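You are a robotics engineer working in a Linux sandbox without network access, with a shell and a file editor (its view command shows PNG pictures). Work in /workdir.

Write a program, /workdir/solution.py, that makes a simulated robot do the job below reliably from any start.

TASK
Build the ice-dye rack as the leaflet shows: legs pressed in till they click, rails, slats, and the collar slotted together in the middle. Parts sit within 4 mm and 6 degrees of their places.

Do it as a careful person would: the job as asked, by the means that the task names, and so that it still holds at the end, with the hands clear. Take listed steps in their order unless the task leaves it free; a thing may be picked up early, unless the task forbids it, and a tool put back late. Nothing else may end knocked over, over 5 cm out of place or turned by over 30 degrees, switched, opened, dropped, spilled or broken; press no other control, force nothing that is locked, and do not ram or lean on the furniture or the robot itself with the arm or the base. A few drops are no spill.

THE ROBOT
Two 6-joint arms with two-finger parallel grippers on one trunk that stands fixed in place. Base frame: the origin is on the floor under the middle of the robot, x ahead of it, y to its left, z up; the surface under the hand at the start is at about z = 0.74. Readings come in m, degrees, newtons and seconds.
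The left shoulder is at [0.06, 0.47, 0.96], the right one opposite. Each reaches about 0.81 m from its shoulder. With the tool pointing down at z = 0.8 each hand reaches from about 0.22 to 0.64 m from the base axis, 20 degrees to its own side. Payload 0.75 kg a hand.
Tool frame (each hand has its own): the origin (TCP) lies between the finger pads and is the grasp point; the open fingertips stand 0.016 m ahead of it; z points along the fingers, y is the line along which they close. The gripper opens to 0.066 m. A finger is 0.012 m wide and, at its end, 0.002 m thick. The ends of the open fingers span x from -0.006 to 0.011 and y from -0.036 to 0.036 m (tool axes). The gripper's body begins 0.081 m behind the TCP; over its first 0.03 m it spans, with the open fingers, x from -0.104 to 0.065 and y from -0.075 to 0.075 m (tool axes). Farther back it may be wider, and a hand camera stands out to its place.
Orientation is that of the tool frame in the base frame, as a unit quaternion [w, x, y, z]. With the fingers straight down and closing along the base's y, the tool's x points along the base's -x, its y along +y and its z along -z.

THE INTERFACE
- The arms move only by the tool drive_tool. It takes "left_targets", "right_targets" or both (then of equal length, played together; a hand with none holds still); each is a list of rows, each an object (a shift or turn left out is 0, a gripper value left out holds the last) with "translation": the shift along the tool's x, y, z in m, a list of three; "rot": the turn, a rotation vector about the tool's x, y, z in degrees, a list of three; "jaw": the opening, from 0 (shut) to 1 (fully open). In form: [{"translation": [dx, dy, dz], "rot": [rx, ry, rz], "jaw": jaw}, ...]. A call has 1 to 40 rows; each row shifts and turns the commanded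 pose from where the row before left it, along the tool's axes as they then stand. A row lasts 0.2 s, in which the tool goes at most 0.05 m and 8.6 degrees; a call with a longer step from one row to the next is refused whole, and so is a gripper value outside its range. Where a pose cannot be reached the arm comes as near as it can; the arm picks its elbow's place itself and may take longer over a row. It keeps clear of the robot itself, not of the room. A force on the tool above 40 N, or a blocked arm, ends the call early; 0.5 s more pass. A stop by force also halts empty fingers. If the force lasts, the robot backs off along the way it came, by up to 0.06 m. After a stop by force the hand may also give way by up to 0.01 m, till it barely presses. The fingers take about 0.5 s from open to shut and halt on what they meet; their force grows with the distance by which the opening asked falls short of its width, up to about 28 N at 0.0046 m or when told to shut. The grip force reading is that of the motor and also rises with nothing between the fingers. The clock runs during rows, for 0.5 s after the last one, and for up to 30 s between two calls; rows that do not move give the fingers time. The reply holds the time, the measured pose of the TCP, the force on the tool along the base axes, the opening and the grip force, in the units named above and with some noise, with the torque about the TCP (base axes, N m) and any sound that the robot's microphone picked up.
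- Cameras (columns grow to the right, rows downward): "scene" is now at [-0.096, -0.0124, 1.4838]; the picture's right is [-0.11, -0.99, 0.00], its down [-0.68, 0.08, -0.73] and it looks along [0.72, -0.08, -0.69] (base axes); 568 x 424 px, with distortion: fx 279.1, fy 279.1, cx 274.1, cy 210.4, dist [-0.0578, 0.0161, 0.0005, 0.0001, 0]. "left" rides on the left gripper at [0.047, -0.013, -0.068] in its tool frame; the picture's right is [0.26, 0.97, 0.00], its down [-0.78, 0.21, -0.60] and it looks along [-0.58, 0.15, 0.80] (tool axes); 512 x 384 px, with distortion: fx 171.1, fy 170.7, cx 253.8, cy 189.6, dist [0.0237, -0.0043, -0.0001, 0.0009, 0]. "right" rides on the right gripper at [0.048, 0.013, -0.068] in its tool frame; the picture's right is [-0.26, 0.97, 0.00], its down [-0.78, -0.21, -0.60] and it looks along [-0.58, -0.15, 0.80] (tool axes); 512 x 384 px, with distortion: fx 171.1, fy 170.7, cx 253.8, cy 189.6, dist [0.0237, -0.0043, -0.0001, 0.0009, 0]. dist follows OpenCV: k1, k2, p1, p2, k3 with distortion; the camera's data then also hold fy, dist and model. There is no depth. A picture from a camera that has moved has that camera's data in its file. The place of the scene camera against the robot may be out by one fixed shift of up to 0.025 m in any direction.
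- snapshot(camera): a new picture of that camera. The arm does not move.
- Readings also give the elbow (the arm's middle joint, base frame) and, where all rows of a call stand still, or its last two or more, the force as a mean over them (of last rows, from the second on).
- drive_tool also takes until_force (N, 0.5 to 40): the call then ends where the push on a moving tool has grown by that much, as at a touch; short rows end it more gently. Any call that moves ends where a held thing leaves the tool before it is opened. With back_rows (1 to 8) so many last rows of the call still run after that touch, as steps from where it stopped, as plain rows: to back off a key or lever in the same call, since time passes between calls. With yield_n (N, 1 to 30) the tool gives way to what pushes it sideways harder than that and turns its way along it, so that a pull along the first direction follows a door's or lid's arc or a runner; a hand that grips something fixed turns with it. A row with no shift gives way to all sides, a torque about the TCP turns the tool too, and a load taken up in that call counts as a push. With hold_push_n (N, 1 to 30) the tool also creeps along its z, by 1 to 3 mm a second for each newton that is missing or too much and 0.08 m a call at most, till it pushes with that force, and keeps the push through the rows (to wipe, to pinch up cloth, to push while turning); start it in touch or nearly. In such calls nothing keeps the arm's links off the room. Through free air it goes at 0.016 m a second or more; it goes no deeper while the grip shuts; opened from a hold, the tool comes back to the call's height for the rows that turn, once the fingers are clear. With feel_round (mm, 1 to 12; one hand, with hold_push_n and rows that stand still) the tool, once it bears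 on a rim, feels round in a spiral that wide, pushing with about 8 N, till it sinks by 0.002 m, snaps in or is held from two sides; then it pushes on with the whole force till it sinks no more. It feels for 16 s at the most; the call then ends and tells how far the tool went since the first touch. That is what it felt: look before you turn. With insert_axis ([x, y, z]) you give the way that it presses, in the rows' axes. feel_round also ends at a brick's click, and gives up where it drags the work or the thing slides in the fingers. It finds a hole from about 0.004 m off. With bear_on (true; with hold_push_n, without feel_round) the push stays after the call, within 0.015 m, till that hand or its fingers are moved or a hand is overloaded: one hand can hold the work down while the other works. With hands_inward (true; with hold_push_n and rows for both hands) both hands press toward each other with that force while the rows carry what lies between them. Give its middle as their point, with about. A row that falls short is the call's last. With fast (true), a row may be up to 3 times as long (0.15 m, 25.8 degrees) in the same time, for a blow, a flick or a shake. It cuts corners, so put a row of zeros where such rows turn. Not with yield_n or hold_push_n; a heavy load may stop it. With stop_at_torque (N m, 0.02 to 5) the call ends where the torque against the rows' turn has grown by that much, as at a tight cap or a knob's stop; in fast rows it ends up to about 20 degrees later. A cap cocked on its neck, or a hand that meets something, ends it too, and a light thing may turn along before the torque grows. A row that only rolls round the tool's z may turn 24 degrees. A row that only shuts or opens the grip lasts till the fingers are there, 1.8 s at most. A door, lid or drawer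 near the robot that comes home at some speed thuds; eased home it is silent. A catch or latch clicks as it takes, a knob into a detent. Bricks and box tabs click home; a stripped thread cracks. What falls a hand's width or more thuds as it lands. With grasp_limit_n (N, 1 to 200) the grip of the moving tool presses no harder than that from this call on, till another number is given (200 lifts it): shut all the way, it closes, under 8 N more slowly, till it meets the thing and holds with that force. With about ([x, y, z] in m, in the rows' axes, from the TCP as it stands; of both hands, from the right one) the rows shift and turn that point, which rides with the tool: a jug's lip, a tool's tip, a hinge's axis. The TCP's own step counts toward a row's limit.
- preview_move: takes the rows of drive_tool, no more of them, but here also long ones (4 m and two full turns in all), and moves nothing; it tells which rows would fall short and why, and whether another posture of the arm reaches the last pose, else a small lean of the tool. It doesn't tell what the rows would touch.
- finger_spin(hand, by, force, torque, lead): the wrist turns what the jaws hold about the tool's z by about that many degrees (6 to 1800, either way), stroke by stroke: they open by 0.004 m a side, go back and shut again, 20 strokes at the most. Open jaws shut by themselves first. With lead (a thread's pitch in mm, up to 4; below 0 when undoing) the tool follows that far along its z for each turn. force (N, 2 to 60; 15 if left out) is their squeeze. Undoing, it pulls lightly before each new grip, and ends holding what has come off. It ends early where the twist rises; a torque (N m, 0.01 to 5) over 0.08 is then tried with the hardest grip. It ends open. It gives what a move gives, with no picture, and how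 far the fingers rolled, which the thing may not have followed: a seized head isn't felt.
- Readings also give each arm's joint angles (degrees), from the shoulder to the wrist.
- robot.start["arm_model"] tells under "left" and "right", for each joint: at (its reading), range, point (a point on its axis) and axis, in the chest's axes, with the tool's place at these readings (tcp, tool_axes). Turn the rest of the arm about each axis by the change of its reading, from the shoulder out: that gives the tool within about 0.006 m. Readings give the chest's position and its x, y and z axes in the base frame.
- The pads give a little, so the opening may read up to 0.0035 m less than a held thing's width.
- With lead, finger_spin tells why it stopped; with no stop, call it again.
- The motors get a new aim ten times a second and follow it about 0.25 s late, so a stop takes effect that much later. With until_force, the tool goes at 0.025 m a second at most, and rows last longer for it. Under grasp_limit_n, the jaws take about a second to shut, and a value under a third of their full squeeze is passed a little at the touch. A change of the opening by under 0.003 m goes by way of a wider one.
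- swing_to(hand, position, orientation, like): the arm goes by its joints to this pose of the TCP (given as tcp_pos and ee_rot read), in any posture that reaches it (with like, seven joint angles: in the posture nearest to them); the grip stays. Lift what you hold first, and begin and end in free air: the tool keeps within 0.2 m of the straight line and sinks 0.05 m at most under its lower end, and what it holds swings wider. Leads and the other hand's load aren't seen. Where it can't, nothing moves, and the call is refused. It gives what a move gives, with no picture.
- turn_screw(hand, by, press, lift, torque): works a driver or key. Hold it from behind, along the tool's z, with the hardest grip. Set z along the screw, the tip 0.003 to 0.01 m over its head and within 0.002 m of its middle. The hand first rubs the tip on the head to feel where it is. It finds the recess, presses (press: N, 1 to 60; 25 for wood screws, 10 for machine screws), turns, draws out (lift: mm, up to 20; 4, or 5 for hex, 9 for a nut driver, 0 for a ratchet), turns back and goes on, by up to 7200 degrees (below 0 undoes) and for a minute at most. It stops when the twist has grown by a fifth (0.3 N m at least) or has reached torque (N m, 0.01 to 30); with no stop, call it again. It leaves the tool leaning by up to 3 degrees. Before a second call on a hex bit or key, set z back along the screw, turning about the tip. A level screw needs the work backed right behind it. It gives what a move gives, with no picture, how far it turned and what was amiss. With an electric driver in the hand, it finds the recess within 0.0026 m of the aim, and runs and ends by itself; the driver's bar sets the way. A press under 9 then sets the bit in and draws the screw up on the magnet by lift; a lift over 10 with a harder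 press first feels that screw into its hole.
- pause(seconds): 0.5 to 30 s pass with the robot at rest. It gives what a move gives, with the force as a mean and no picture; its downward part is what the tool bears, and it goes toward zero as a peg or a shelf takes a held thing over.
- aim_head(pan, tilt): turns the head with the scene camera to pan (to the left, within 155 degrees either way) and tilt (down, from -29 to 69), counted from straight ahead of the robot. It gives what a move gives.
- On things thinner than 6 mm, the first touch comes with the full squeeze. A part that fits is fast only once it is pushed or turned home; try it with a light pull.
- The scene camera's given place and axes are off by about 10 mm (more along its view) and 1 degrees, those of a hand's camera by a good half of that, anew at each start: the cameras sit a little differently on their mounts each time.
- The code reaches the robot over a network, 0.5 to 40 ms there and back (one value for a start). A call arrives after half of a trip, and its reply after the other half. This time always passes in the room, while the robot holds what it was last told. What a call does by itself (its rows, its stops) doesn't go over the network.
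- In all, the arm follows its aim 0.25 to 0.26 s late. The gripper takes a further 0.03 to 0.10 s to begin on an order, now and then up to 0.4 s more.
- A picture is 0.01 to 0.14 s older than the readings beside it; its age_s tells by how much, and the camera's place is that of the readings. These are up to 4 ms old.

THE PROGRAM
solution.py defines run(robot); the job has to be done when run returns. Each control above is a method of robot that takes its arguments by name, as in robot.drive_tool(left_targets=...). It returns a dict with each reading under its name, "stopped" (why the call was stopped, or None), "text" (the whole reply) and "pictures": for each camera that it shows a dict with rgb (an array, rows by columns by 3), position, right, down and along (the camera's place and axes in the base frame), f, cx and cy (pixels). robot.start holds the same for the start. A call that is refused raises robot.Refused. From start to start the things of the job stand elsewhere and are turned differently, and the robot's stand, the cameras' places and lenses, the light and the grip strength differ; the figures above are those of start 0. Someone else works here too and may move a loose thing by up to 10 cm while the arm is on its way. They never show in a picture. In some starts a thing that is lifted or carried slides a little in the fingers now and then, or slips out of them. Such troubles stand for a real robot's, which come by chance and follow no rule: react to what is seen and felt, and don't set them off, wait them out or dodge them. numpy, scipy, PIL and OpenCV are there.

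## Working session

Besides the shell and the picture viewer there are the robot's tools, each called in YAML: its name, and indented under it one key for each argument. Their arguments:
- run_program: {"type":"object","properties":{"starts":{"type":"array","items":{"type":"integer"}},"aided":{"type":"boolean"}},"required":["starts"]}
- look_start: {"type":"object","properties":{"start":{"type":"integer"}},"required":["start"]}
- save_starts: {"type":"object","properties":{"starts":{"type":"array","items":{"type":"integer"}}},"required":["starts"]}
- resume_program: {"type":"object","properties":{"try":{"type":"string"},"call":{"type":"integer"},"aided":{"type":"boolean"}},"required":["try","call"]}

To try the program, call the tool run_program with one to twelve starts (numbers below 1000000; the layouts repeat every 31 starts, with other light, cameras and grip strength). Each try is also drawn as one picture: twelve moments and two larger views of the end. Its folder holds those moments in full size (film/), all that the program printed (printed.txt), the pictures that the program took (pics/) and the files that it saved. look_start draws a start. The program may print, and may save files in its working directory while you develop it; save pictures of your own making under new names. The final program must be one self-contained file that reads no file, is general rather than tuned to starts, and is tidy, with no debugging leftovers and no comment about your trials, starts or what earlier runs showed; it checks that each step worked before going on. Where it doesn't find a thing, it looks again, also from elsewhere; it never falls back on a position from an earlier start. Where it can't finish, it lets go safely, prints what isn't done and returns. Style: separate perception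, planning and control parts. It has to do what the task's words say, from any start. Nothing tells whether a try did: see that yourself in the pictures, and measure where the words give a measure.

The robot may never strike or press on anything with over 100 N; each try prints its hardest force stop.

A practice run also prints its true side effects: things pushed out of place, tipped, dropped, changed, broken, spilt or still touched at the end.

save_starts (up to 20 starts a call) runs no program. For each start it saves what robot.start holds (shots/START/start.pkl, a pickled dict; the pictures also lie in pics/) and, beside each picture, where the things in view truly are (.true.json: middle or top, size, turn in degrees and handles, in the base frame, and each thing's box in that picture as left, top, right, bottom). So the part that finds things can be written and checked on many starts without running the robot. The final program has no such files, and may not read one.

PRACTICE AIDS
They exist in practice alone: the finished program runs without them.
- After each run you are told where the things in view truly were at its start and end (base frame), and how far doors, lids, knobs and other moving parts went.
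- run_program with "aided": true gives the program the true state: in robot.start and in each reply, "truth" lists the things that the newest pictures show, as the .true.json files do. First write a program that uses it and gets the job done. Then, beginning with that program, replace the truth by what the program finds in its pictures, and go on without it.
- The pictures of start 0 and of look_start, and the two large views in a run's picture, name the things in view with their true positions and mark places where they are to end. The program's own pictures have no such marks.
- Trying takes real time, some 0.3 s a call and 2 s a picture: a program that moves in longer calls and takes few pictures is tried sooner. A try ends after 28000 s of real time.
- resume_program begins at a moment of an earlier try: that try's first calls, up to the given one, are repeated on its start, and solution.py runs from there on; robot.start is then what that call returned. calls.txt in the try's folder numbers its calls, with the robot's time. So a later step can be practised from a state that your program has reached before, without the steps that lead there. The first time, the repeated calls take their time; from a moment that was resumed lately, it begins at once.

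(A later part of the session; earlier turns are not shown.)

run_program:
  starts: [31,32,33,36,39,42,44,49,50,56,57,59]
  aided: true

```text
start 31: the program ran to its end; ended at 12 s after 13 calls; force stops 0; side effects: none; picture: runs/010_start31/film.png
truly, at the start (base frame, m): drip pan middle [0.485, -0.026, 0.761], turned 173.0 degrees; notched rail middle [0.367, 0.29, 0.76], turned -90.0 degrees; notched rail middle [0.422, 0.29, 0.76], turned -90.0 degrees; rack slat middle [0.569, 0.39, 0.761], turned -90.0 degrees; rack slat middle [0.306, 0.323, 0.746], turned 0.0 degrees; rack slat middle [0.607, 0.301, 0.761], turned -98.0 degrees; rack slat middle [0.557, 0.25, 0.761], turned -90.0 degrees; rack slat middle [0.557, 0.205, 0.761], turned -90.0 degrees; long collar wall middle [0.349, -0.276, 0.769], turned -110.0 degrees; short collar wall middle [0.569, -0.274, 0.769], turned 177.0 degrees; long collar wall middle [0.54, -0.423, 0.767], turned 99.0 degrees; short collar wall middle [0.708, -0.293, 0.749], turned -76.0 degrees; rack leg middle [0.619, 0.166, 0.781], turned 78.0 degrees; rack leg middle [0.412, -0.318, 0.781], turned 144.0 degrees; rack leg middle [0.561, 0.151, 0.781], turned -79.0 degrees; rack leg middle [0.309, -0.143, 0.772], turned 94.0 degrees
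truly, at the end (base frame, m): drip pan middle [0.485, -0.026, 0.761], turned 173.0 degrees; notched rail middle [0.367, 0.29, 0.76], turned -90.0 degrees; notched rail middle [0.422, 0.29, 0.76], turned -90.0 degrees; rack slat middle [0.569, 0.39, 0.761], turned -90.0 degrees; rack slat middle [0.306, 0.323, 0.746], turned 0.0 degrees; rack slat middle [0.607, 0.301, 0.761], turned -98.0 degrees; rack slat middle [0.557, 0.25, 0.761], turned -90.0 degrees; rack slat middle [0.557, 0.205, 0.761], turned -90.0 degrees; long collar wall middle [0.349, -0.276, 0.769], turned -110.0 degrees; short collar wall middle [0.569, -0.274, 0.769], turned 177.0 degrees; long collar wall middle [0.54, -0.423, 0.767], turned 99.0 degrees; short collar wall middle [0.708, -0.293, 0.749], turned -76.0 degrees; rack leg middle [0.619, 0.166, 0.781], turned 78.0 degrees; rack leg middle [0.412, -0.318, 0.781], turned 144.0 degrees; rack leg middle [0.561, 0.151, 0.781], turned -79.0 degrees; rack leg middle [0.309, -0.143, 0.772], turned 94.0 degrees

start 32: the program ran to its end; ended at 11 s after 13 calls; force stops 0; side effects: none; picture: runs/010_start32/film.png
truly, at the start (base frame, m): drip pan middle [0.527, -0.135, 0.761], turned -90.0 degrees; notched rail middle [0.359, 0.106, 0.76], turned -106.0 degrees; notched rail middle [0.422, 0.14, 0.76], turned -90.0 degrees; rack slat middle [0.557, 0.235, 0.761], turned -90.0 degrees; rack slat middle [0.557, 0.19, 0.761], turned -90.0 degrees; rack slat middle [0.557, 0.145, 0.761], turned -90.0 degrees; rack slat middle [0.557, 0.1, 0.761], turned -90.0 degrees; rack slat middle [0.557, 0.055, 0.761], turned -90.0 degrees; long collar wall middle [0.468, -0.397, 0.769], turned -8.0 degrees; short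 collar wall middle [0.652, -0.437, 0.769], turned 162.0 degrees; long collar wall middle [0.35, -0.3, 0.769], turned 88.0 degrees; short collar wall middle [0.521, -0.527, 0.769], turned 174.0 degrees; rack leg middle [0.381, -0.232, 0.781], turned -170.0 degrees; rack leg middle [0.656, -0.174, 0.781], turned -127.0 degrees; rack leg middle [0.617, -0.532, 0.781], turned -179.0 degrees; rack leg middle [0.41, -0.354, 0.781], turned 42.0 degrees
truly, at the end (base frame, m): drip pan middle [0.527, -0.135, 0.761], turned -90.0 degrees; notched rail middle [0.359, 0.106, 0.76], turned -106.0 degrees; notched rail middle [0.422, 0.14, 0.76], turned -90.0 degrees; rack slat middle [0.557, 0.235, 0.761], turned -90.0 degrees; rack slat middle [0.557, 0.19, 0.761], turned -90.0 degrees; rack slat middle [0.557, 0.145, 0.761], turned -90.0 degrees; rack slat middle [0.557, 0.1, 0.761], turned -90.0 degrees; rack slat middle [0.557, 0.055, 0.761], turned -90.0 degrees; long collar wall middle [0.468, -0.397, 0.769], turned -8.0 degrees; short collar wall middle [0.652, -0.437, 0.769], turned 162.0 degrees; long collar wall middle [0.35, -0.3, 0.769], turned 88.0 degrees; short collar wall middle [0.521, -0.527, 0.769], turned 174.0 degrees; rack leg middle [0.381, -0.232, 0.781], turned -170.0 degrees; rack leg middle [0.656, -0.174, 0.781], turned -127.0 degrees; rack leg middle [0.617, -0.532, 0.781], turned -179.0 degrees; rack leg middle [0.41, -0.354, 0.781], turned 42.0 degrees

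start 33: the program ran to its end; ended at 11 s after 13 calls; force stops 0; side effects: none; picture: runs/010_start33/film.png
truly, at the start (base frame, m): drip pan middle [0.469, 0.048, 0.761], turned 179.0 degrees; notched rail middle [0.36, 0.32, 0.76], turned -85.0 degrees; notched rail middle [0.422, 0.34, 0.76], turned -90.0 degrees; rack slat middle [0.439, 0.49, 0.746], turned -86.0 degrees; rack slat middle [0.585, 0.413, 0.759], turned 120.0 degrees; rack slat middle [0.319, 0.303, 0.746], turned -179.0 degrees; rack slat middle [0.571, 0.321, 0.761], turned -81.0 degrees; rack slat middle [0.557, 0.255, 0.761], turned -90.0 degrees; long collar wall middle [0.357, -0.296, 0.769], turned 109.0 degrees; short collar wall middle [0.533, -0.391, 0.765], turned 77.0 degrees; long collar wall middle [0.387, -0.164, 0.769], turned 15.0 degrees; short collar wall middle [0.568, -0.3, 0.769], turned -180.0 degrees; rack leg middle [0.409, -0.102, 0.781], turned 159.0 degrees; rack leg middle [0.664, -0.068, 0.781], turned 9.0 degrees; rack leg middle [0.709, -0.244, 0.749], turned 87.0 degrees; rack leg middle [0.567, -0.198, 0.781], turned 167.0 degrees
truly, at the end (base frame, m): drip pan middle [0.469, 0.048, 0.761], turned 179.0 degrees; notched rail middle [0.36, 0.32, 0.76], turned -85.0 degrees; notched rail middle [0.422, 0.34, 0.76], turned -90.0 degrees; rack slat middle [0.439, 0.49, 0.746], turned -86.0 degrees; rack slat middle [0.585, 0.413, 0.759], turned 120.0 degrees; rack slat middle [0.319, 0.303, 0.746], turned -179.0 degrees; rack slat middle [0.571, 0.321, 0.761], turned -81.0 degrees; rack slat middle [0.557, 0.255, 0.761], turned -90.0 degrees; long collar wall middle [0.357, -0.296, 0.769], turned 109.0 degrees; short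 collar wall middle [0.533, -0.391, 0.765], turned 77.0 degrees; long collar wall middle [0.387, -0.164, 0.769], turned 15.0 degrees; short collar wall middle [0.568, -0.3, 0.769], turned -180.0 degrees; rack leg middle [0.409, -0.102, 0.781], turned 159.0 degrees; rack leg middle [0.664, -0.068, 0.781], turned 9.0 degrees; rack leg middle [0.709, -0.244, 0.749], turned 87.0 degrees; rack leg middle [0.567, -0.198, 0.781], turned 167.0 degrees

start 36: the program ran to its end; ended at 12 s after 13 calls; force stops 0; side effects: none; picture: runs/010_start36/film.png
truly, at the start (base frame, m): drip pan middle [0.464, -0.046, 0.761], turned -101.0 degrees; notched rail middle [0.302, 0.307, 0.76], turned -76.0 degrees; notched rail middle [0.372, 0.24, 0.76], turned -90.0 degrees; rack slat middle [0.44, 0.416, 0.752], turned 158.0 degrees; rack slat middle [0.507, 0.29, 0.761], turned -90.0 degrees; rack slat middle [0.507, 0.245, 0.761], turned -90.0 degrees; rack slat middle [0.507, 0.2, 0.761], turned -90.0 degrees; rack slat middle [0.507, 0.155, 0.761], turned -90.0 degrees; long collar wall middle [0.317, -0.092, 0.769], turned 93.0 degrees; short collar wall middle [0.312, -0.323, 0.769], turned 68.0 degrees; long collar wall middle [0.388, -0.361, 0.769], turned 79.0 degrees; short collar wall middle [0.498, -0.39, 0.769], turned -117.0 degrees; rack leg middle [0.616, -0.137, 0.781], turned -48.0 degrees; rack leg middle [0.281, -0.055, 0.781], turned -91.0 degrees; rack leg middle [0.658, -0.344, 0.749], turned 91.0 degrees; rack leg middle [0.454, -0.262, 0.781], turned 19.0 degrees
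truly, at the end (base frame, m): drip pan middle [0.464, -0.046, 0.761], turned -101.0 degrees; notched rail middle [0.302, 0.307, 0.76], turned -76.0 degrees; notched rail middle [0.372, 0.24, 0.76], turned -90.0 degrees; rack slat middle [0.44, 0.416, 0.752], turned 158.0 degrees; rack slat middle [0.507, 0.29, 0.761], turned -90.0 degrees; rack slat middle [0.507, 0.245, 0.761], turned -90.0 degrees; rack slat middle [0.507, 0.2, 0.761], turned -90.0 degrees; rack slat middle [0.507, 0.155, 0.761], turned -90.0 degrees; long collar wall middle [0.317, -0.092, 0.769], turned 93.0 degrees; short collar wall middle [0.312, -0.323, 0.769], turned 68.0 degrees; long collar wall middle [0.388, -0.361, 0.769], turned 79.0 degrees; short collar wall middle [0.498, -0.39, 0.769], turned -117.0 degrees; rack leg middle [0.616, -0.137, 0.781], turned -48.0 degrees; rack leg middle [0.281, -0.055, 0.781], turned -91.0 degrees; rack leg middle [0.658, -0.344, 0.749], turned 91.0 degrees; rack leg middle [0.454, -0.262, 0.781], turned 19.0 degrees

start 39: the program ran to its end; ended at 12 s after 13 calls; force stops 0; side effects: none; picture: runs/010_start39/film.png
truly, at the start (base frame, m): drip pan middle [0.477, -0.035, 0.761], turned -90.0 degrees; notched rail middle [0.341, 0.303, 0.76], turned -95.0 degrees; notched rail middle [0.303, -0.029, 0.76], turned 76.0 degrees; rack slat middle [0.573, 0.345, 0.761], turned 91.0 degrees; rack slat middle [0.507, 0.29, 0.761], turned -90.0 degrees; rack slat middle [0.507, 0.245, 0.761], turned -90.0 degrees; rack slat middle [0.507, 0.2, 0.761], turned -90.0 degrees; rack slat middle [0.361, 0.151, 0.758], turned 83.0 degrees; long collar wall middle [0.265, -0.292, 0.76], turned -88.0 degrees; short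 collar wall middle [0.652, -0.278, 0.766], turned -167.0 degrees; long collar wall middle [0.379, -0.295, 0.769], turned -67.0 degrees; short collar wall middle [0.45, -0.462, 0.767], turned 69.0 degrees; rack leg middle [0.299, -0.398, 0.781], turned 160.0 degrees; rack leg middle [0.61, -0.215, 0.781], turned -160.0 degrees; rack leg middle [0.611, -0.391, 0.781], turned -116.0 degrees; rack leg middle [0.5, -0.481, 0.749], turned -1.0 degrees
truly, at the end (base frame, m): drip pan middle [0.477, -0.035, 0.761], turned -90.0 degrees; notched rail middle [0.341, 0.303, 0.76], turned -95.0 degrees; notched rail middle [0.303, -0.029, 0.76], turned 76.0 degrees; rack slat middle [0.573, 0.345, 0.761], turned 91.0 degrees; rack slat middle [0.507, 0.29, 0.761], turned -90.0 degrees; rack slat middle [0.507, 0.245, 0.761], turned -90.0 degrees; rack slat middle [0.507, 0.2, 0.761], turned -90.0 degrees; rack slat middle [0.361, 0.151, 0.758], turned 83.0 degrees; long collar wall middle [0.265, -0.292, 0.76], turned -88.0 degrees; short collar wall middle [0.652, -0.278, 0.766], turned -167.0 degrees; long collar wall middle [0.379, -0.295, 0.769], turned -67.0 degrees; short collar wall middle [0.45, -0.462, 0.767], turned 69.0 degrees; rack leg middle [0.299, -0.398, 0.781], turned 160.0 degrees; rack leg middle [0.61, -0.215, 0.781], turned -160.0 degrees; rack leg middle [0.611, -0.391, 0.781], turned -116.0 degrees; rack leg middle [0.5, -0.481, 0.749], turned -1.0 degrees

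start 42: the program ran to its end; ended at 11 s after 13 calls; force stops 0; side effects: none; picture: runs/010_start42/film.png
truly, at the start (base frame, m): drip pan middle [0.478, -0.035, 0.761], turned -90.0 degrees; notched rail middle [0.317, 0.24, 0.76], turned -90.0 degrees; notched rail middle [0.372, 0.24, 0.76], turned -90.0 degrees; rack slat middle [0.507, 0.335, 0.761], turned -90.0 degrees; rack slat middle [0.507, 0.29, 0.761], turned -90.0 degrees; rack slat middle [0.609, 0.26, 0.757], turned 91.0 degrees; rack slat middle [0.507, 0.2, 0.761], turned -90.0 degrees; rack slat middle [0.285, 0.217, 0.755], turned 179.0 degrees; long collar wall middle [0.288, -0.299, 0.769], turned -99.0 degrees; short collar wall middle [0.657, -0.34, 0.745], turned -97.0 degrees; long collar wall middle [0.393, -0.31, 0.769], turned -90.0 degrees; short collar wall middle [0.518, -0.4, 0.769], turned -180.0 degrees; rack leg middle [0.618, -0.13, 0.781], turned -104.0 degrees; rack leg middle [0.544, -0.369, 0.781], turned -88.0 degrees; rack leg middle [0.326, -0.067, 0.781], turned 68.0 degrees; rack leg middle [0.514, -0.311, 0.781], turned 1.0 degrees
truly, at the end (base frame, m): drip pan middle [0.478, -0.035, 0.761], turned -90.0 degrees; notched rail middle [0.317, 0.24, 0.76], turned -90.0 degrees; notched rail middle [0.372, 0.24, 0.76], turned -90.0 degrees; rack slat middle [0.507, 0.335, 0.761], turned -90.0 degrees; rack slat middle [0.507, 0.29, 0.761], turned -90.0 degrees; rack slat middle [0.609, 0.26, 0.757], turned 91.0 degrees; rack slat middle [0.507, 0.2, 0.761], turned -90.0 degrees; rack slat middle [0.285, 0.217, 0.755], turned 179.0 degrees; long collar wall middle [0.288, -0.299, 0.769], turned -99.0 degrees; short collar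 wall middle [0.657, -0.34, 0.745], turned -97.0 degrees; long collar wall middle [0.393, -0.31, 0.769], turned -90.0 degrees; short collar wall middle [0.518, -0.4, 0.769], turned -180.0 degrees; rack leg middle [0.618, -0.13, 0.781], turned -104.0 degrees; rack leg middle [0.544, -0.369, 0.781], turned -88.0 degrees; rack leg middle [0.326, -0.067, 0.781], turned 68.0 degrees; rack leg middle [0.514, -0.311, 0.781], turned 1.0 degrees

start 44: the program ran to its end; ended at 12 s after 13 calls; force stops 0; side effects: none; picture: runs/010_start44/film.png
truly, at the start (base frame, m): drip pan middle [0.464, -0.116, 0.761], turned 173.0 degrees; notched rail middle [0.317, 0.19, 0.76], turned -90.0 degrees; notched rail middle [0.372, 0.19, 0.76], turned -90.0 degrees; rack slat middle [0.508, 0.285, 0.761], turned -90.0 degrees; rack slat middle [0.508, 0.24, 0.761], turned -90.0 degrees; rack slat middle [0.508, 0.195, 0.761], turned -90.0 degrees; rack slat middle [0.508, 0.15, 0.761], turned -90.0 degrees; rack slat middle [0.508, 0.105, 0.761], turned -90.0 degrees; long collar wall middle [0.324, -0.456, 0.769], turned 83.0 degrees; short collar wall middle [0.617, -0.383, 0.769], turned -175.0 degrees; long collar wall middle [0.393, -0.36, 0.769], turned -90.0 degrees; short collar wall middle [0.436, -0.53, 0.745], turned 169.0 degrees; rack leg middle [0.29, -0.026, 0.781], turned -133.0 degrees; rack leg middle [0.538, -0.26, 0.781], turned -88.0 degrees; rack leg middle [0.265, -0.196, 0.772], turned -13.0 degrees; rack leg middle [0.429, -0.418, 0.781], turned -106.0 degrees
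truly, at the end (base frame, m): drip pan middle [0.464, -0.116, 0.761], turned 173.0 degrees; notched rail middle [0.317, 0.19, 0.76], turned -90.0 degrees; notched rail middle [0.372, 0.19, 0.76], turned -90.0 degrees; rack slat middle [0.508, 0.285, 0.761], turned -90.0 degrees; rack slat middle [0.508, 0.24, 0.761], turned -90.0 degrees; rack slat middle [0.508, 0.195, 0.761], turned -90.0 degrees; rack slat middle [0.508, 0.15, 0.761], turned -90.0 degrees; rack slat middle [0.508, 0.105, 0.761], turned -90.0 degrees; long collar wall middle [0.324, -0.456, 0.769], turned 83.0 degrees; short collar wall middle [0.617, -0.383, 0.769], turned -175.0 degrees; long collar wall middle [0.393, -0.36, 0.769], turned -90.0 degrees; short collar wall middle [0.436, -0.53, 0.745], turned 169.0 degrees; rack leg middle [0.29, -0.026, 0.781], turned -133.0 degrees; rack leg middle [0.538, -0.26, 0.781], turned -88.0 degrees; rack leg middle [0.265, -0.196, 0.772], turned -13.0 degrees; rack leg middle [0.429, -0.418, 0.781], turned -106.0 degrees

start 49: the program ran to its end; ended at 12 s after 13 calls; force stops 0; side effects: none; picture: runs/010_start49/film.png
truly, at the start (base frame, m): drip pan middle [0.577, -0.085, 0.761], turned -90.0 degrees; notched rail middle [0.405, 0.218, 0.76], turned -105.0 degrees; notched rail middle [0.472, 0.19, 0.76], turned -90.0 degrees; rack slat middle [0.607, 0.285, 0.761], turned -90.0 degrees; rack slat middle [0.607, 0.24, 0.761], turned -90.0 degrees; rack slat middle [0.607, 0.195, 0.761], turned -90.0 degrees; rack slat middle [0.607, 0.15, 0.761], turned -90.0 degrees; rack slat middle [0.607, 0.105, 0.761], turned -90.0 degrees; long collar wall middle [0.502, -0.504, 0.76], turned -180.0 degrees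; short collar wall middle [0.617, -0.39, 0.769], turned -180.0 degrees; long collar wall middle [0.467, -0.255, 0.769], turned -174.0 degrees; short collar wall middle [0.481, -0.391, 0.769], turned -90.0 degrees; rack leg middle [0.428, -0.06, 0.781], turned -130.0 degrees; rack leg middle [0.604, -0.428, 0.781], turned -1.0 degrees; rack leg middle [0.523, -0.459, 0.781], turned 140.0 degrees; rack leg middle [0.387, -0.395, 0.781], turned 102.0 degrees
truly, at the end (base frame, m): drip pan middle [0.577, -0.085, 0.761], turned -90.0 degrees; notched rail middle [0.405, 0.218, 0.76], turned -105.0 degrees; notched rail middle [0.472, 0.19, 0.76], turned -90.0 degrees; rack slat middle [0.607, 0.285, 0.761], turned -90.0 degrees; rack slat middle [0.607, 0.24, 0.761], turned -90.0 degrees; rack slat middle [0.607, 0.195, 0.761], turned -90.0 degrees; rack slat middle [0.607, 0.15, 0.761], turned -90.0 degrees; rack slat middle [0.607, 0.105, 0.761], turned -90.0 degrees; long collar wall middle [0.502, -0.504, 0.76], turned -180.0 degrees; short collar wall middle [0.617, -0.39, 0.769], turned -180.0 degrees; long collar wall middle [0.467, -0.255, 0.769], turned -174.0 degrees; short collar wall middle [0.481, -0.391, 0.769], turned -90.0 degrees; rack leg middle [0.428, -0.06, 0.781], turned -130.0 degrees; rack leg middle [0.604, -0.428, 0.781], turned -1.0 degrees; rack leg middle [0.523, -0.459, 0.781], turned 140.0 degrees; rack leg middle [0.387, -0.395, 0.781], turned 102.0 degrees

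start 50: the program ran to its end; ended at 12 s after 13 calls; force stops 0; side effects: none; picture: runs/010_start50/film.png
truly, at the start (base frame, m): drip pan middle [0.527, -0.035, 0.761], turned -90.0 degrees; notched rail middle [0.367, 0.24, 0.76], turned -90.0 degrees; notched rail middle [0.422, 0.24, 0.76], turned -90.0 degrees; rack slat middle [0.574, 0.363, 0.755], turned 5.0 degrees; rack slat middle [0.557, 0.29, 0.761], turned -90.0 degrees; rack slat middle [0.557, 0.245, 0.761], turned -90.0 degrees; rack slat middle [0.557, 0.2, 0.761], turned -90.0 degrees; rack slat middle [0.557, 0.155, 0.761], turned -90.0 degrees; long collar wall middle [0.343, -0.324, 0.769], turned 86.0 degrees; short collar wall middle [0.505, -0.503, 0.76], turned -18.0 degrees; long collar wall middle [0.419, -0.197, 0.769], turned 6.0 degrees; short collar wall middle [0.567, -0.4, 0.769], turned -180.0 degrees; rack leg middle [0.472, -0.312, 0.781], turned 70.0 degrees; rack leg middle [0.707, -0.302, 0.749], turned -90.0 degrees; rack leg middle [0.655, -0.136, 0.781], turned -149.0 degrees; rack leg middle [0.391, -0.278, 0.781], turned -168.0 degrees
truly, at the end (base frame, m): drip pan middle [0.527, -0.035, 0.761], turned -90.0 degrees; notched rail middle [0.367, 0.24, 0.76], turned -90.0 degrees; notched rail middle [0.422, 0.24, 0.76], turned -90.0 degrees; rack slat middle [0.574, 0.363, 0.755], turned 5.0 degrees; rack slat middle [0.557, 0.29, 0.761], turned -90.0 degrees; rack slat middle [0.557, 0.245, 0.761], turned -90.0 degrees; rack slat middle [0.557, 0.2, 0.761], turned -90.0 degrees; rack slat middle [0.557, 0.155, 0.761], turned -90.0 degrees; long collar wall middle [0.343, -0.324, 0.769], turned 86.0 degrees; short collar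 wall middle [0.505, -0.503, 0.76], turned -18.0 degrees; long collar wall middle [0.419, -0.197, 0.769], turned 6.0 degrees; short collar wall middle [0.567, -0.4, 0.769], turned -180.0 degrees; rack leg middle [0.472, -0.312, 0.781], turned 70.0 degrees; rack leg middle [0.707, -0.302, 0.749], turned -90.0 degrees; rack leg middle [0.655, -0.136, 0.781], turned -149.0 degrees; rack leg middle [0.391, -0.278, 0.781], turned -168.0 degrees

start 56: the program ran to its end; ended at 12 s after 13 calls; force stops 0; side effects: none; picture: runs/010_start56/film.png
truly, at the start (base frame, m): drip pan middle [0.478, -0.085, 0.761], turned -90.0 degrees; notched rail middle [0.31, 0.112, 0.76], turned -82.0 degrees; notched rail middle [0.372, 0.19, 0.76], turned -90.0 degrees; rack slat middle [0.507, 0.285, 0.761], turned -90.0 degrees; rack slat middle [0.507, 0.24, 0.761], turned -90.0 degrees; rack slat middle [0.507, 0.195, 0.761], turned -90.0 degrees; rack slat middle [0.507, 0.15, 0.761], turned -90.0 degrees; rack slat middle [0.507, 0.105, 0.761], turned -90.0 degrees; long collar wall middle [0.439, -0.411, 0.769], turned 1.0 degrees; short collar wall middle [0.283, -0.189, 0.769], turned 93.0 degrees; long collar wall middle [0.285, -0.449, 0.769], turned 84.0 degrees; short collar wall middle [0.641, -0.374, 0.767], turned 173.0 degrees; rack leg middle [0.595, -0.276, 0.781], turned 105.0 degrees; rack leg middle [0.494, -0.529, 0.749], turned -177.0 degrees; rack leg middle [0.434, -0.311, 0.781], turned 87.0 degrees; rack leg middle [0.324, -0.325, 0.781], turned 164.0 degrees
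truly, at the end (base frame, m): drip pan middle [0.478, -0.085, 0.761], turned -90.0 degrees; notched rail middle [0.31, 0.112, 0.76], turned -82.0 degrees; notched rail middle [0.372, 0.19, 0.76], turned -90.0 degrees; rack slat middle [0.507, 0.285, 0.761], turned -90.0 degrees; rack slat middle [0.507, 0.24, 0.761], turned -90.0 degrees; rack slat middle [0.507, 0.195, 0.761], turned -90.0 degrees; rack slat middle [0.507, 0.15, 0.761], turned -90.0 degrees; rack slat middle [0.507, 0.105, 0.761], turned -90.0 degrees; long collar wall middle [0.439, -0.411, 0.769], turned 1.0 degrees; short collar wall middle [0.283, -0.189, 0.769], turned 93.0 degrees; long collar wall middle [0.285, -0.449, 0.769], turned 84.0 degrees; short collar wall middle [0.641, -0.374, 0.767], turned 173.0 degrees; rack leg middle [0.595, -0.276, 0.781], turned 105.0 degrees; rack leg middle [0.494, -0.529, 0.749], turned -177.0 degrees; rack leg middle [0.434, -0.311, 0.781], turned 87.0 degrees; rack leg middle [0.324, -0.325, 0.781], turned 164.0 degrees

start 57: the program ran to its end; ended at 12 s after 13 calls; force stops 0; side effects: none; picture: runs/010_start57/film.png
truly, at the start (base frame, m): drip pan middle [0.477, -0.035, 0.761], turned -90.0 degrees; notched rail middle [0.323, 0.213, 0.76], turned -98.0 degrees; notched rail middle [0.257, 0.132, 0.751], turned -91.0 degrees; rack slat middle [0.444, 0.393, 0.753], turned 147.0 degrees; rack slat middle [0.508, 0.29, 0.761], turned -90.0 degrees; rack slat middle [0.508, 0.245, 0.761], turned -90.0 degrees; rack slat middle [0.508, 0.2, 0.761], turned -90.0 degrees; rack slat middle [0.507, 0.155, 0.761], turned -90.0 degrees; long collar wall middle [0.325, -0.367, 0.769], turned -76.0 degrees; short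 collar wall middle [0.52, -0.266, 0.769], turned 85.0 degrees; long collar wall middle [0.287, -0.144, 0.769], turned 104.0 degrees; short collar wall middle [0.658, -0.369, 0.745], turned -91.0 degrees; rack leg middle [0.404, -0.373, 0.781], turned 12.0 degrees; rack leg middle [0.344, 0.008, 0.781], turned 13.0 degrees; rack leg middle [0.617, -0.234, 0.781], turned -67.0 degrees; rack leg middle [0.354, -0.098, 0.781], turned -23.0 degrees
truly, at the end (base frame, m): drip pan middle [0.477, -0.035, 0.761], turned -90.0 degrees; notched rail middle [0.323, 0.213, 0.76], turned -98.0 degrees; notched rail middle [0.257, 0.132, 0.751], turned -91.0 degrees; rack slat middle [0.444, 0.393, 0.753], turned 147.0 degrees; rack slat middle [0.508, 0.29, 0.761], turned -90.0 degrees; rack slat middle [0.508, 0.245, 0.761], turned -90.0 degrees; rack slat middle [0.508, 0.2, 0.761], turned -90.0 degrees; rack slat middle [0.507, 0.155, 0.761], turned -90.0 degrees; long collar wall middle [0.325, -0.367, 0.769], turned -76.0 degrees; short collar wall middle [0.52, -0.266, 0.769], turned 85.0 degrees; long collar wall middle [0.287, -0.144, 0.769], turned 104.0 degrees; short collar wall middle [0.658, -0.369, 0.745], turned -91.0 degrees; rack leg middle [0.404, -0.373, 0.781], turned 12.0 degrees; rack leg middle [0.344, 0.008, 0.781], turned 13.0 degrees; rack leg middle [0.617, -0.234, 0.781], turned -67.0 degrees; rack leg middle [0.354, -0.098, 0.781], turned -23.0 degrees

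start 59: the program ran to its end; ended at 11 s after 13 calls; force stops 0; side effects: none; picture: runs/010_start59/film.png
truly, at the start (base frame, m): drip pan middle [0.477, 0.015, 0.761], turned -90.0 degrees; notched rail middle [0.326, 0.332, 0.76], turned 90.0 degrees; notched rail middle [0.372, 0.29, 0.76], turned -90.0 degrees; rack slat middle [0.507, 0.385, 0.761], turned -90.0 degrees; rack slat middle [0.507, 0.34, 0.761], turned -90.0 degrees; rack slat middle [0.507, 0.295, 0.761], turned -90.0 degrees; rack slat middle [0.493, 0.253, 0.761], turned -88.0 degrees; rack slat middle [0.512, 0.194, 0.759], turned 102.0 degrees; long collar wall middle [0.337, -0.372, 0.769], turned -102.0 degrees; short collar wall middle [0.495, -0.317, 0.769], turned -149.0 degrees; long collar wall middle [0.443, -0.185, 0.769], turned -10.0 degrees; short collar wall middle [0.664, -0.284, 0.745], turned -83.0 degrees; rack leg middle [0.451, -0.442, 0.772], turned 169.0 degrees; rack leg middle [0.335, -0.244, 0.781], turned 59.0 degrees; rack leg middle [0.616, -0.015, 0.781], turned -105.0 degrees; rack leg middle [0.307, -0.075, 0.781], turned -151.0 degrees
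truly, at the end (base frame, m): drip pan middle [0.477, 0.015, 0.761], turned -90.0 degrees; notched rail middle [0.326, 0.332, 0.76], turned 90.0 degrees; notched rail middle [0.372, 0.29, 0.76], turned -90.0 degrees; rack slat middle [0.507, 0.385, 0.761], turned -90.0 degrees; rack slat middle [0.507, 0.34, 0.761], turned -90.0 degrees; rack slat middle [0.507, 0.295, 0.761], turned -90.0 degrees; rack slat middle [0.493, 0.253, 0.761], turned -88.0 degrees; rack slat middle [0.512, 0.194, 0.759], turned 102.0 degrees; long collar wall middle [0.337, -0.372, 0.769], turned -102.0 degrees; short collar wall middle [0.495, -0.317, 0.769], turned -149.0 degrees; long collar wall middle [0.443, -0.185, 0.769], turned -10.0 degrees; short collar wall middle [0.664, -0.284, 0.745], turned -83.0 degrees; rack leg middle [0.451, -0.442, 0.772], turned 169.0 degrees; rack leg middle [0.335, -0.244, 0.781], turned 59.0 degrees; rack leg middle [0.616, -0.015, 0.781], turned -105.0 degrees; rack leg middle [0.307, -0.075, 0.781], turned -151.0 degrees
```

```bash
cd /workdir && ls -la src tmp runs | head -120 && wc -l src/*.py
```

```text
runs:
total 92
drwxr-xr-x 23 agent agent 4096 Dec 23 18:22 .
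drwxr-xr-x  8 agent agent 4096 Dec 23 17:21 ..
drwxr-xr-x  3 agent agent 4096 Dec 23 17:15 003_start1
drwxr-xr-x  4 agent agent 4096 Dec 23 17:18 004_start1
drwxr-xr-x  4 agent agent 4096 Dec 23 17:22 005_start13
drwxr-xr-x  4 agent agent 4096 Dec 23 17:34 006_start3
drwxr-xr-x  4 agent agent 4096 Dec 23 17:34 006_start4
drwxr-xr-x  4 agent agent 4096 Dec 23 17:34 006_start9
drwxr-xr-x  4 agent agent 4096 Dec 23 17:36 007_start9
drwxr-xr-x  4 agent agent 4096 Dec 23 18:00 008_start19
drwxr-xr-x  4 agent agent 4096 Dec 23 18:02 009_start19
drwxr-xr-x  4 agent agent 4096 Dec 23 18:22 010_start31
drwxr-xr-x  4 agent agent 4096 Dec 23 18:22 010_start32
drwxr-xr-x  4 agent agent 4096 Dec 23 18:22 010_start33
drwxr-xr-x  4 agent agent 4096 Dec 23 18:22 010_start36
drwxr-xr-x  4 agent agent 4096 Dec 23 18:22 010_start39
drwxr-xr-x  4 agent agent 4096 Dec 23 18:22 010_start42
drwxr-xr-x  4 agent agent 4096 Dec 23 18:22 010_start44
drwxr-xr-x  4 agent agent 4096 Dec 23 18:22 010_start49
drwxr-xr-x  4 agent agent 4096 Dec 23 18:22 010_start50
drwxr-xr-x  4 agent agent 4096 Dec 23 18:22 010_start56
drwxr-xr-x  4 agent agent 4096 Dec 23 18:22 010_start57
drwxr-xr-x  4 agent agent 4096 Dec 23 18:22 010_start59

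src:
total 88
drwxr-xr-x 2 agent agent  4096 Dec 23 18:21 .
drwxr-xr-x 8 agent agent  4096 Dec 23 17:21 ..
-rw-r--r-- 1 agent agent  3149 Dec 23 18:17 a_geom.py
-rw-r--r-- 1 agent agent 14252 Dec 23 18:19 b_shapes.py
-rw-r--r-- 1 agent agent  5529 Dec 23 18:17 c_kin.py
-rw-r--r-- 1 agent agent 12562 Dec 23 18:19 d_view.py
-rw-r--r-- 1 agent agent  6940 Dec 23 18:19 e_belief.py
-rw-r--r-- 1 agent agent 19653 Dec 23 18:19 f_sight.py
-rw-r--r-- 1 agent agent  3100 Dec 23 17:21 xlib.py
-rw-r--r-- 1 agent agent  1825 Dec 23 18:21 xlib2.py

tmp:
total 15308
drwxr-xr-x 2 agent agent    4096 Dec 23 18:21 .
drwxr-xr-x 8 agent agent    4096 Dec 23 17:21 ..
-rw-r--r-- 1 agent agent 3133419 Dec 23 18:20 a.png
-rw-r--r-- 1 agent agent    5467 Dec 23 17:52 ba.py
-rw-r--r-- 1 agent agent    8336 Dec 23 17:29 ba13.pkl
-rw-r--r-- 1 agent agent     538 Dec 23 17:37 ba2.py
-rw-r--r-- 1 agent agent   10112 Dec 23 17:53 ba_005_start13.pkl
-rw-r--r-- 1 agent agent   16808 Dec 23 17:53 ba_006_start3.pkl
-rw-r--r-- 1 agent agent   16808 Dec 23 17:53 ba_006_start4.pkl
-rw-r--r-- 1 agent agent   16808 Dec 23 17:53 ba_006_start9.pkl
-rw-r--r-- 1 agent agent     407 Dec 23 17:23 crop.py
-rw-r--r-- 1 agent agent    1382 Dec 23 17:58 e1.py
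-rw-r--r-- 1 agent agent    1016 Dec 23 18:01 e2.py
-rw-r--r-- 1 agent agent     874 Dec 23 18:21 e3.py
-rw-r--r-- 1 agent agent    2146 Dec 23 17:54 em.py
-rw-r--r-- 1 agent agent    1764 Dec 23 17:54 em2.py
-rw-r--r-- 1 agent agent   11118 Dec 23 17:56 fing.pkl
-rw-r--r-- 1 agent agent    4353 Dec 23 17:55 fing.py
-rw-r--r-- 1 agent agent     654 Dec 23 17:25 j.py
-rw-r--r-- 1 agent agent     830 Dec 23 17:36 j2.py
-rw-r--r-- 1 agent agent     754 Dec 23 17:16 mont.py
-rw-r--r-- 1 agent agent 3785555 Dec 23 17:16 mont0.png
-rw-r--r-- 1 agent agent 3888825 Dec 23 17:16 mont1.png
-rw-r--r-- 1 agent agent 2233340 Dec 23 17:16 mont2.png
-rw-r--r-- 1 agent agent    1041 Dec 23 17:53 o1
-rw-r--r-- 1 agent agent    1046 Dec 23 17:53 o2
-rw-r--r-- 1 agent agent    2563 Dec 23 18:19 off.py
-rw-r--r-- 1 agent agent 1177030 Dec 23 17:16 s0.png
-rw-r--r-- 1 agent agent 1171086 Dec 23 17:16 s1.png
-rw-r--r-- 1 agent agent     830 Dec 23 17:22 sheet.py
-rw-r--r-- 1 agent agent     684 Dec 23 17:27 t1.py
-rw-r--r-- 1 agent agent     955 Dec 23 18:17 t10.py
-rw-r--r-- 1 agent agent     734 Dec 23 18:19 t11.py
-rw-r--r-- 1 agent agent     878 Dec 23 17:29 t2.py
-rw-r--r-- 1 agent agent     493 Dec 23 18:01 t3.py
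-rw-r--r-- 1 agent agent     716 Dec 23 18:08 t4.py
-rw-r--r-- 1 agent agent     916 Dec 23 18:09 t5.py
-rw-r--r-- 1 agent agent    2013 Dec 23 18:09 t6.py
-rw-r--r-- 1 agent agent    1159 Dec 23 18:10 t7.py
-rw-r--r-- 1 agent agent    1489 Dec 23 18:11 t8.py
-rw-r--r-- 1 agent agent     797 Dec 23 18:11 t9.py
-rw-r--r-- 1 agent agent     638 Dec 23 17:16 table.py
-rw-r--r-- 1 agent agent   42823 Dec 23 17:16 table.txt
  126 src/a_geom.py
  269 src/b_shapes.py
  105 src/c_kin.py
  238 src/d_view.py
  160 src/e_belief.py
  351 src/f_sight.py
   50 src/xlib.py
   31 src/xlib2.py
 1330 total
```

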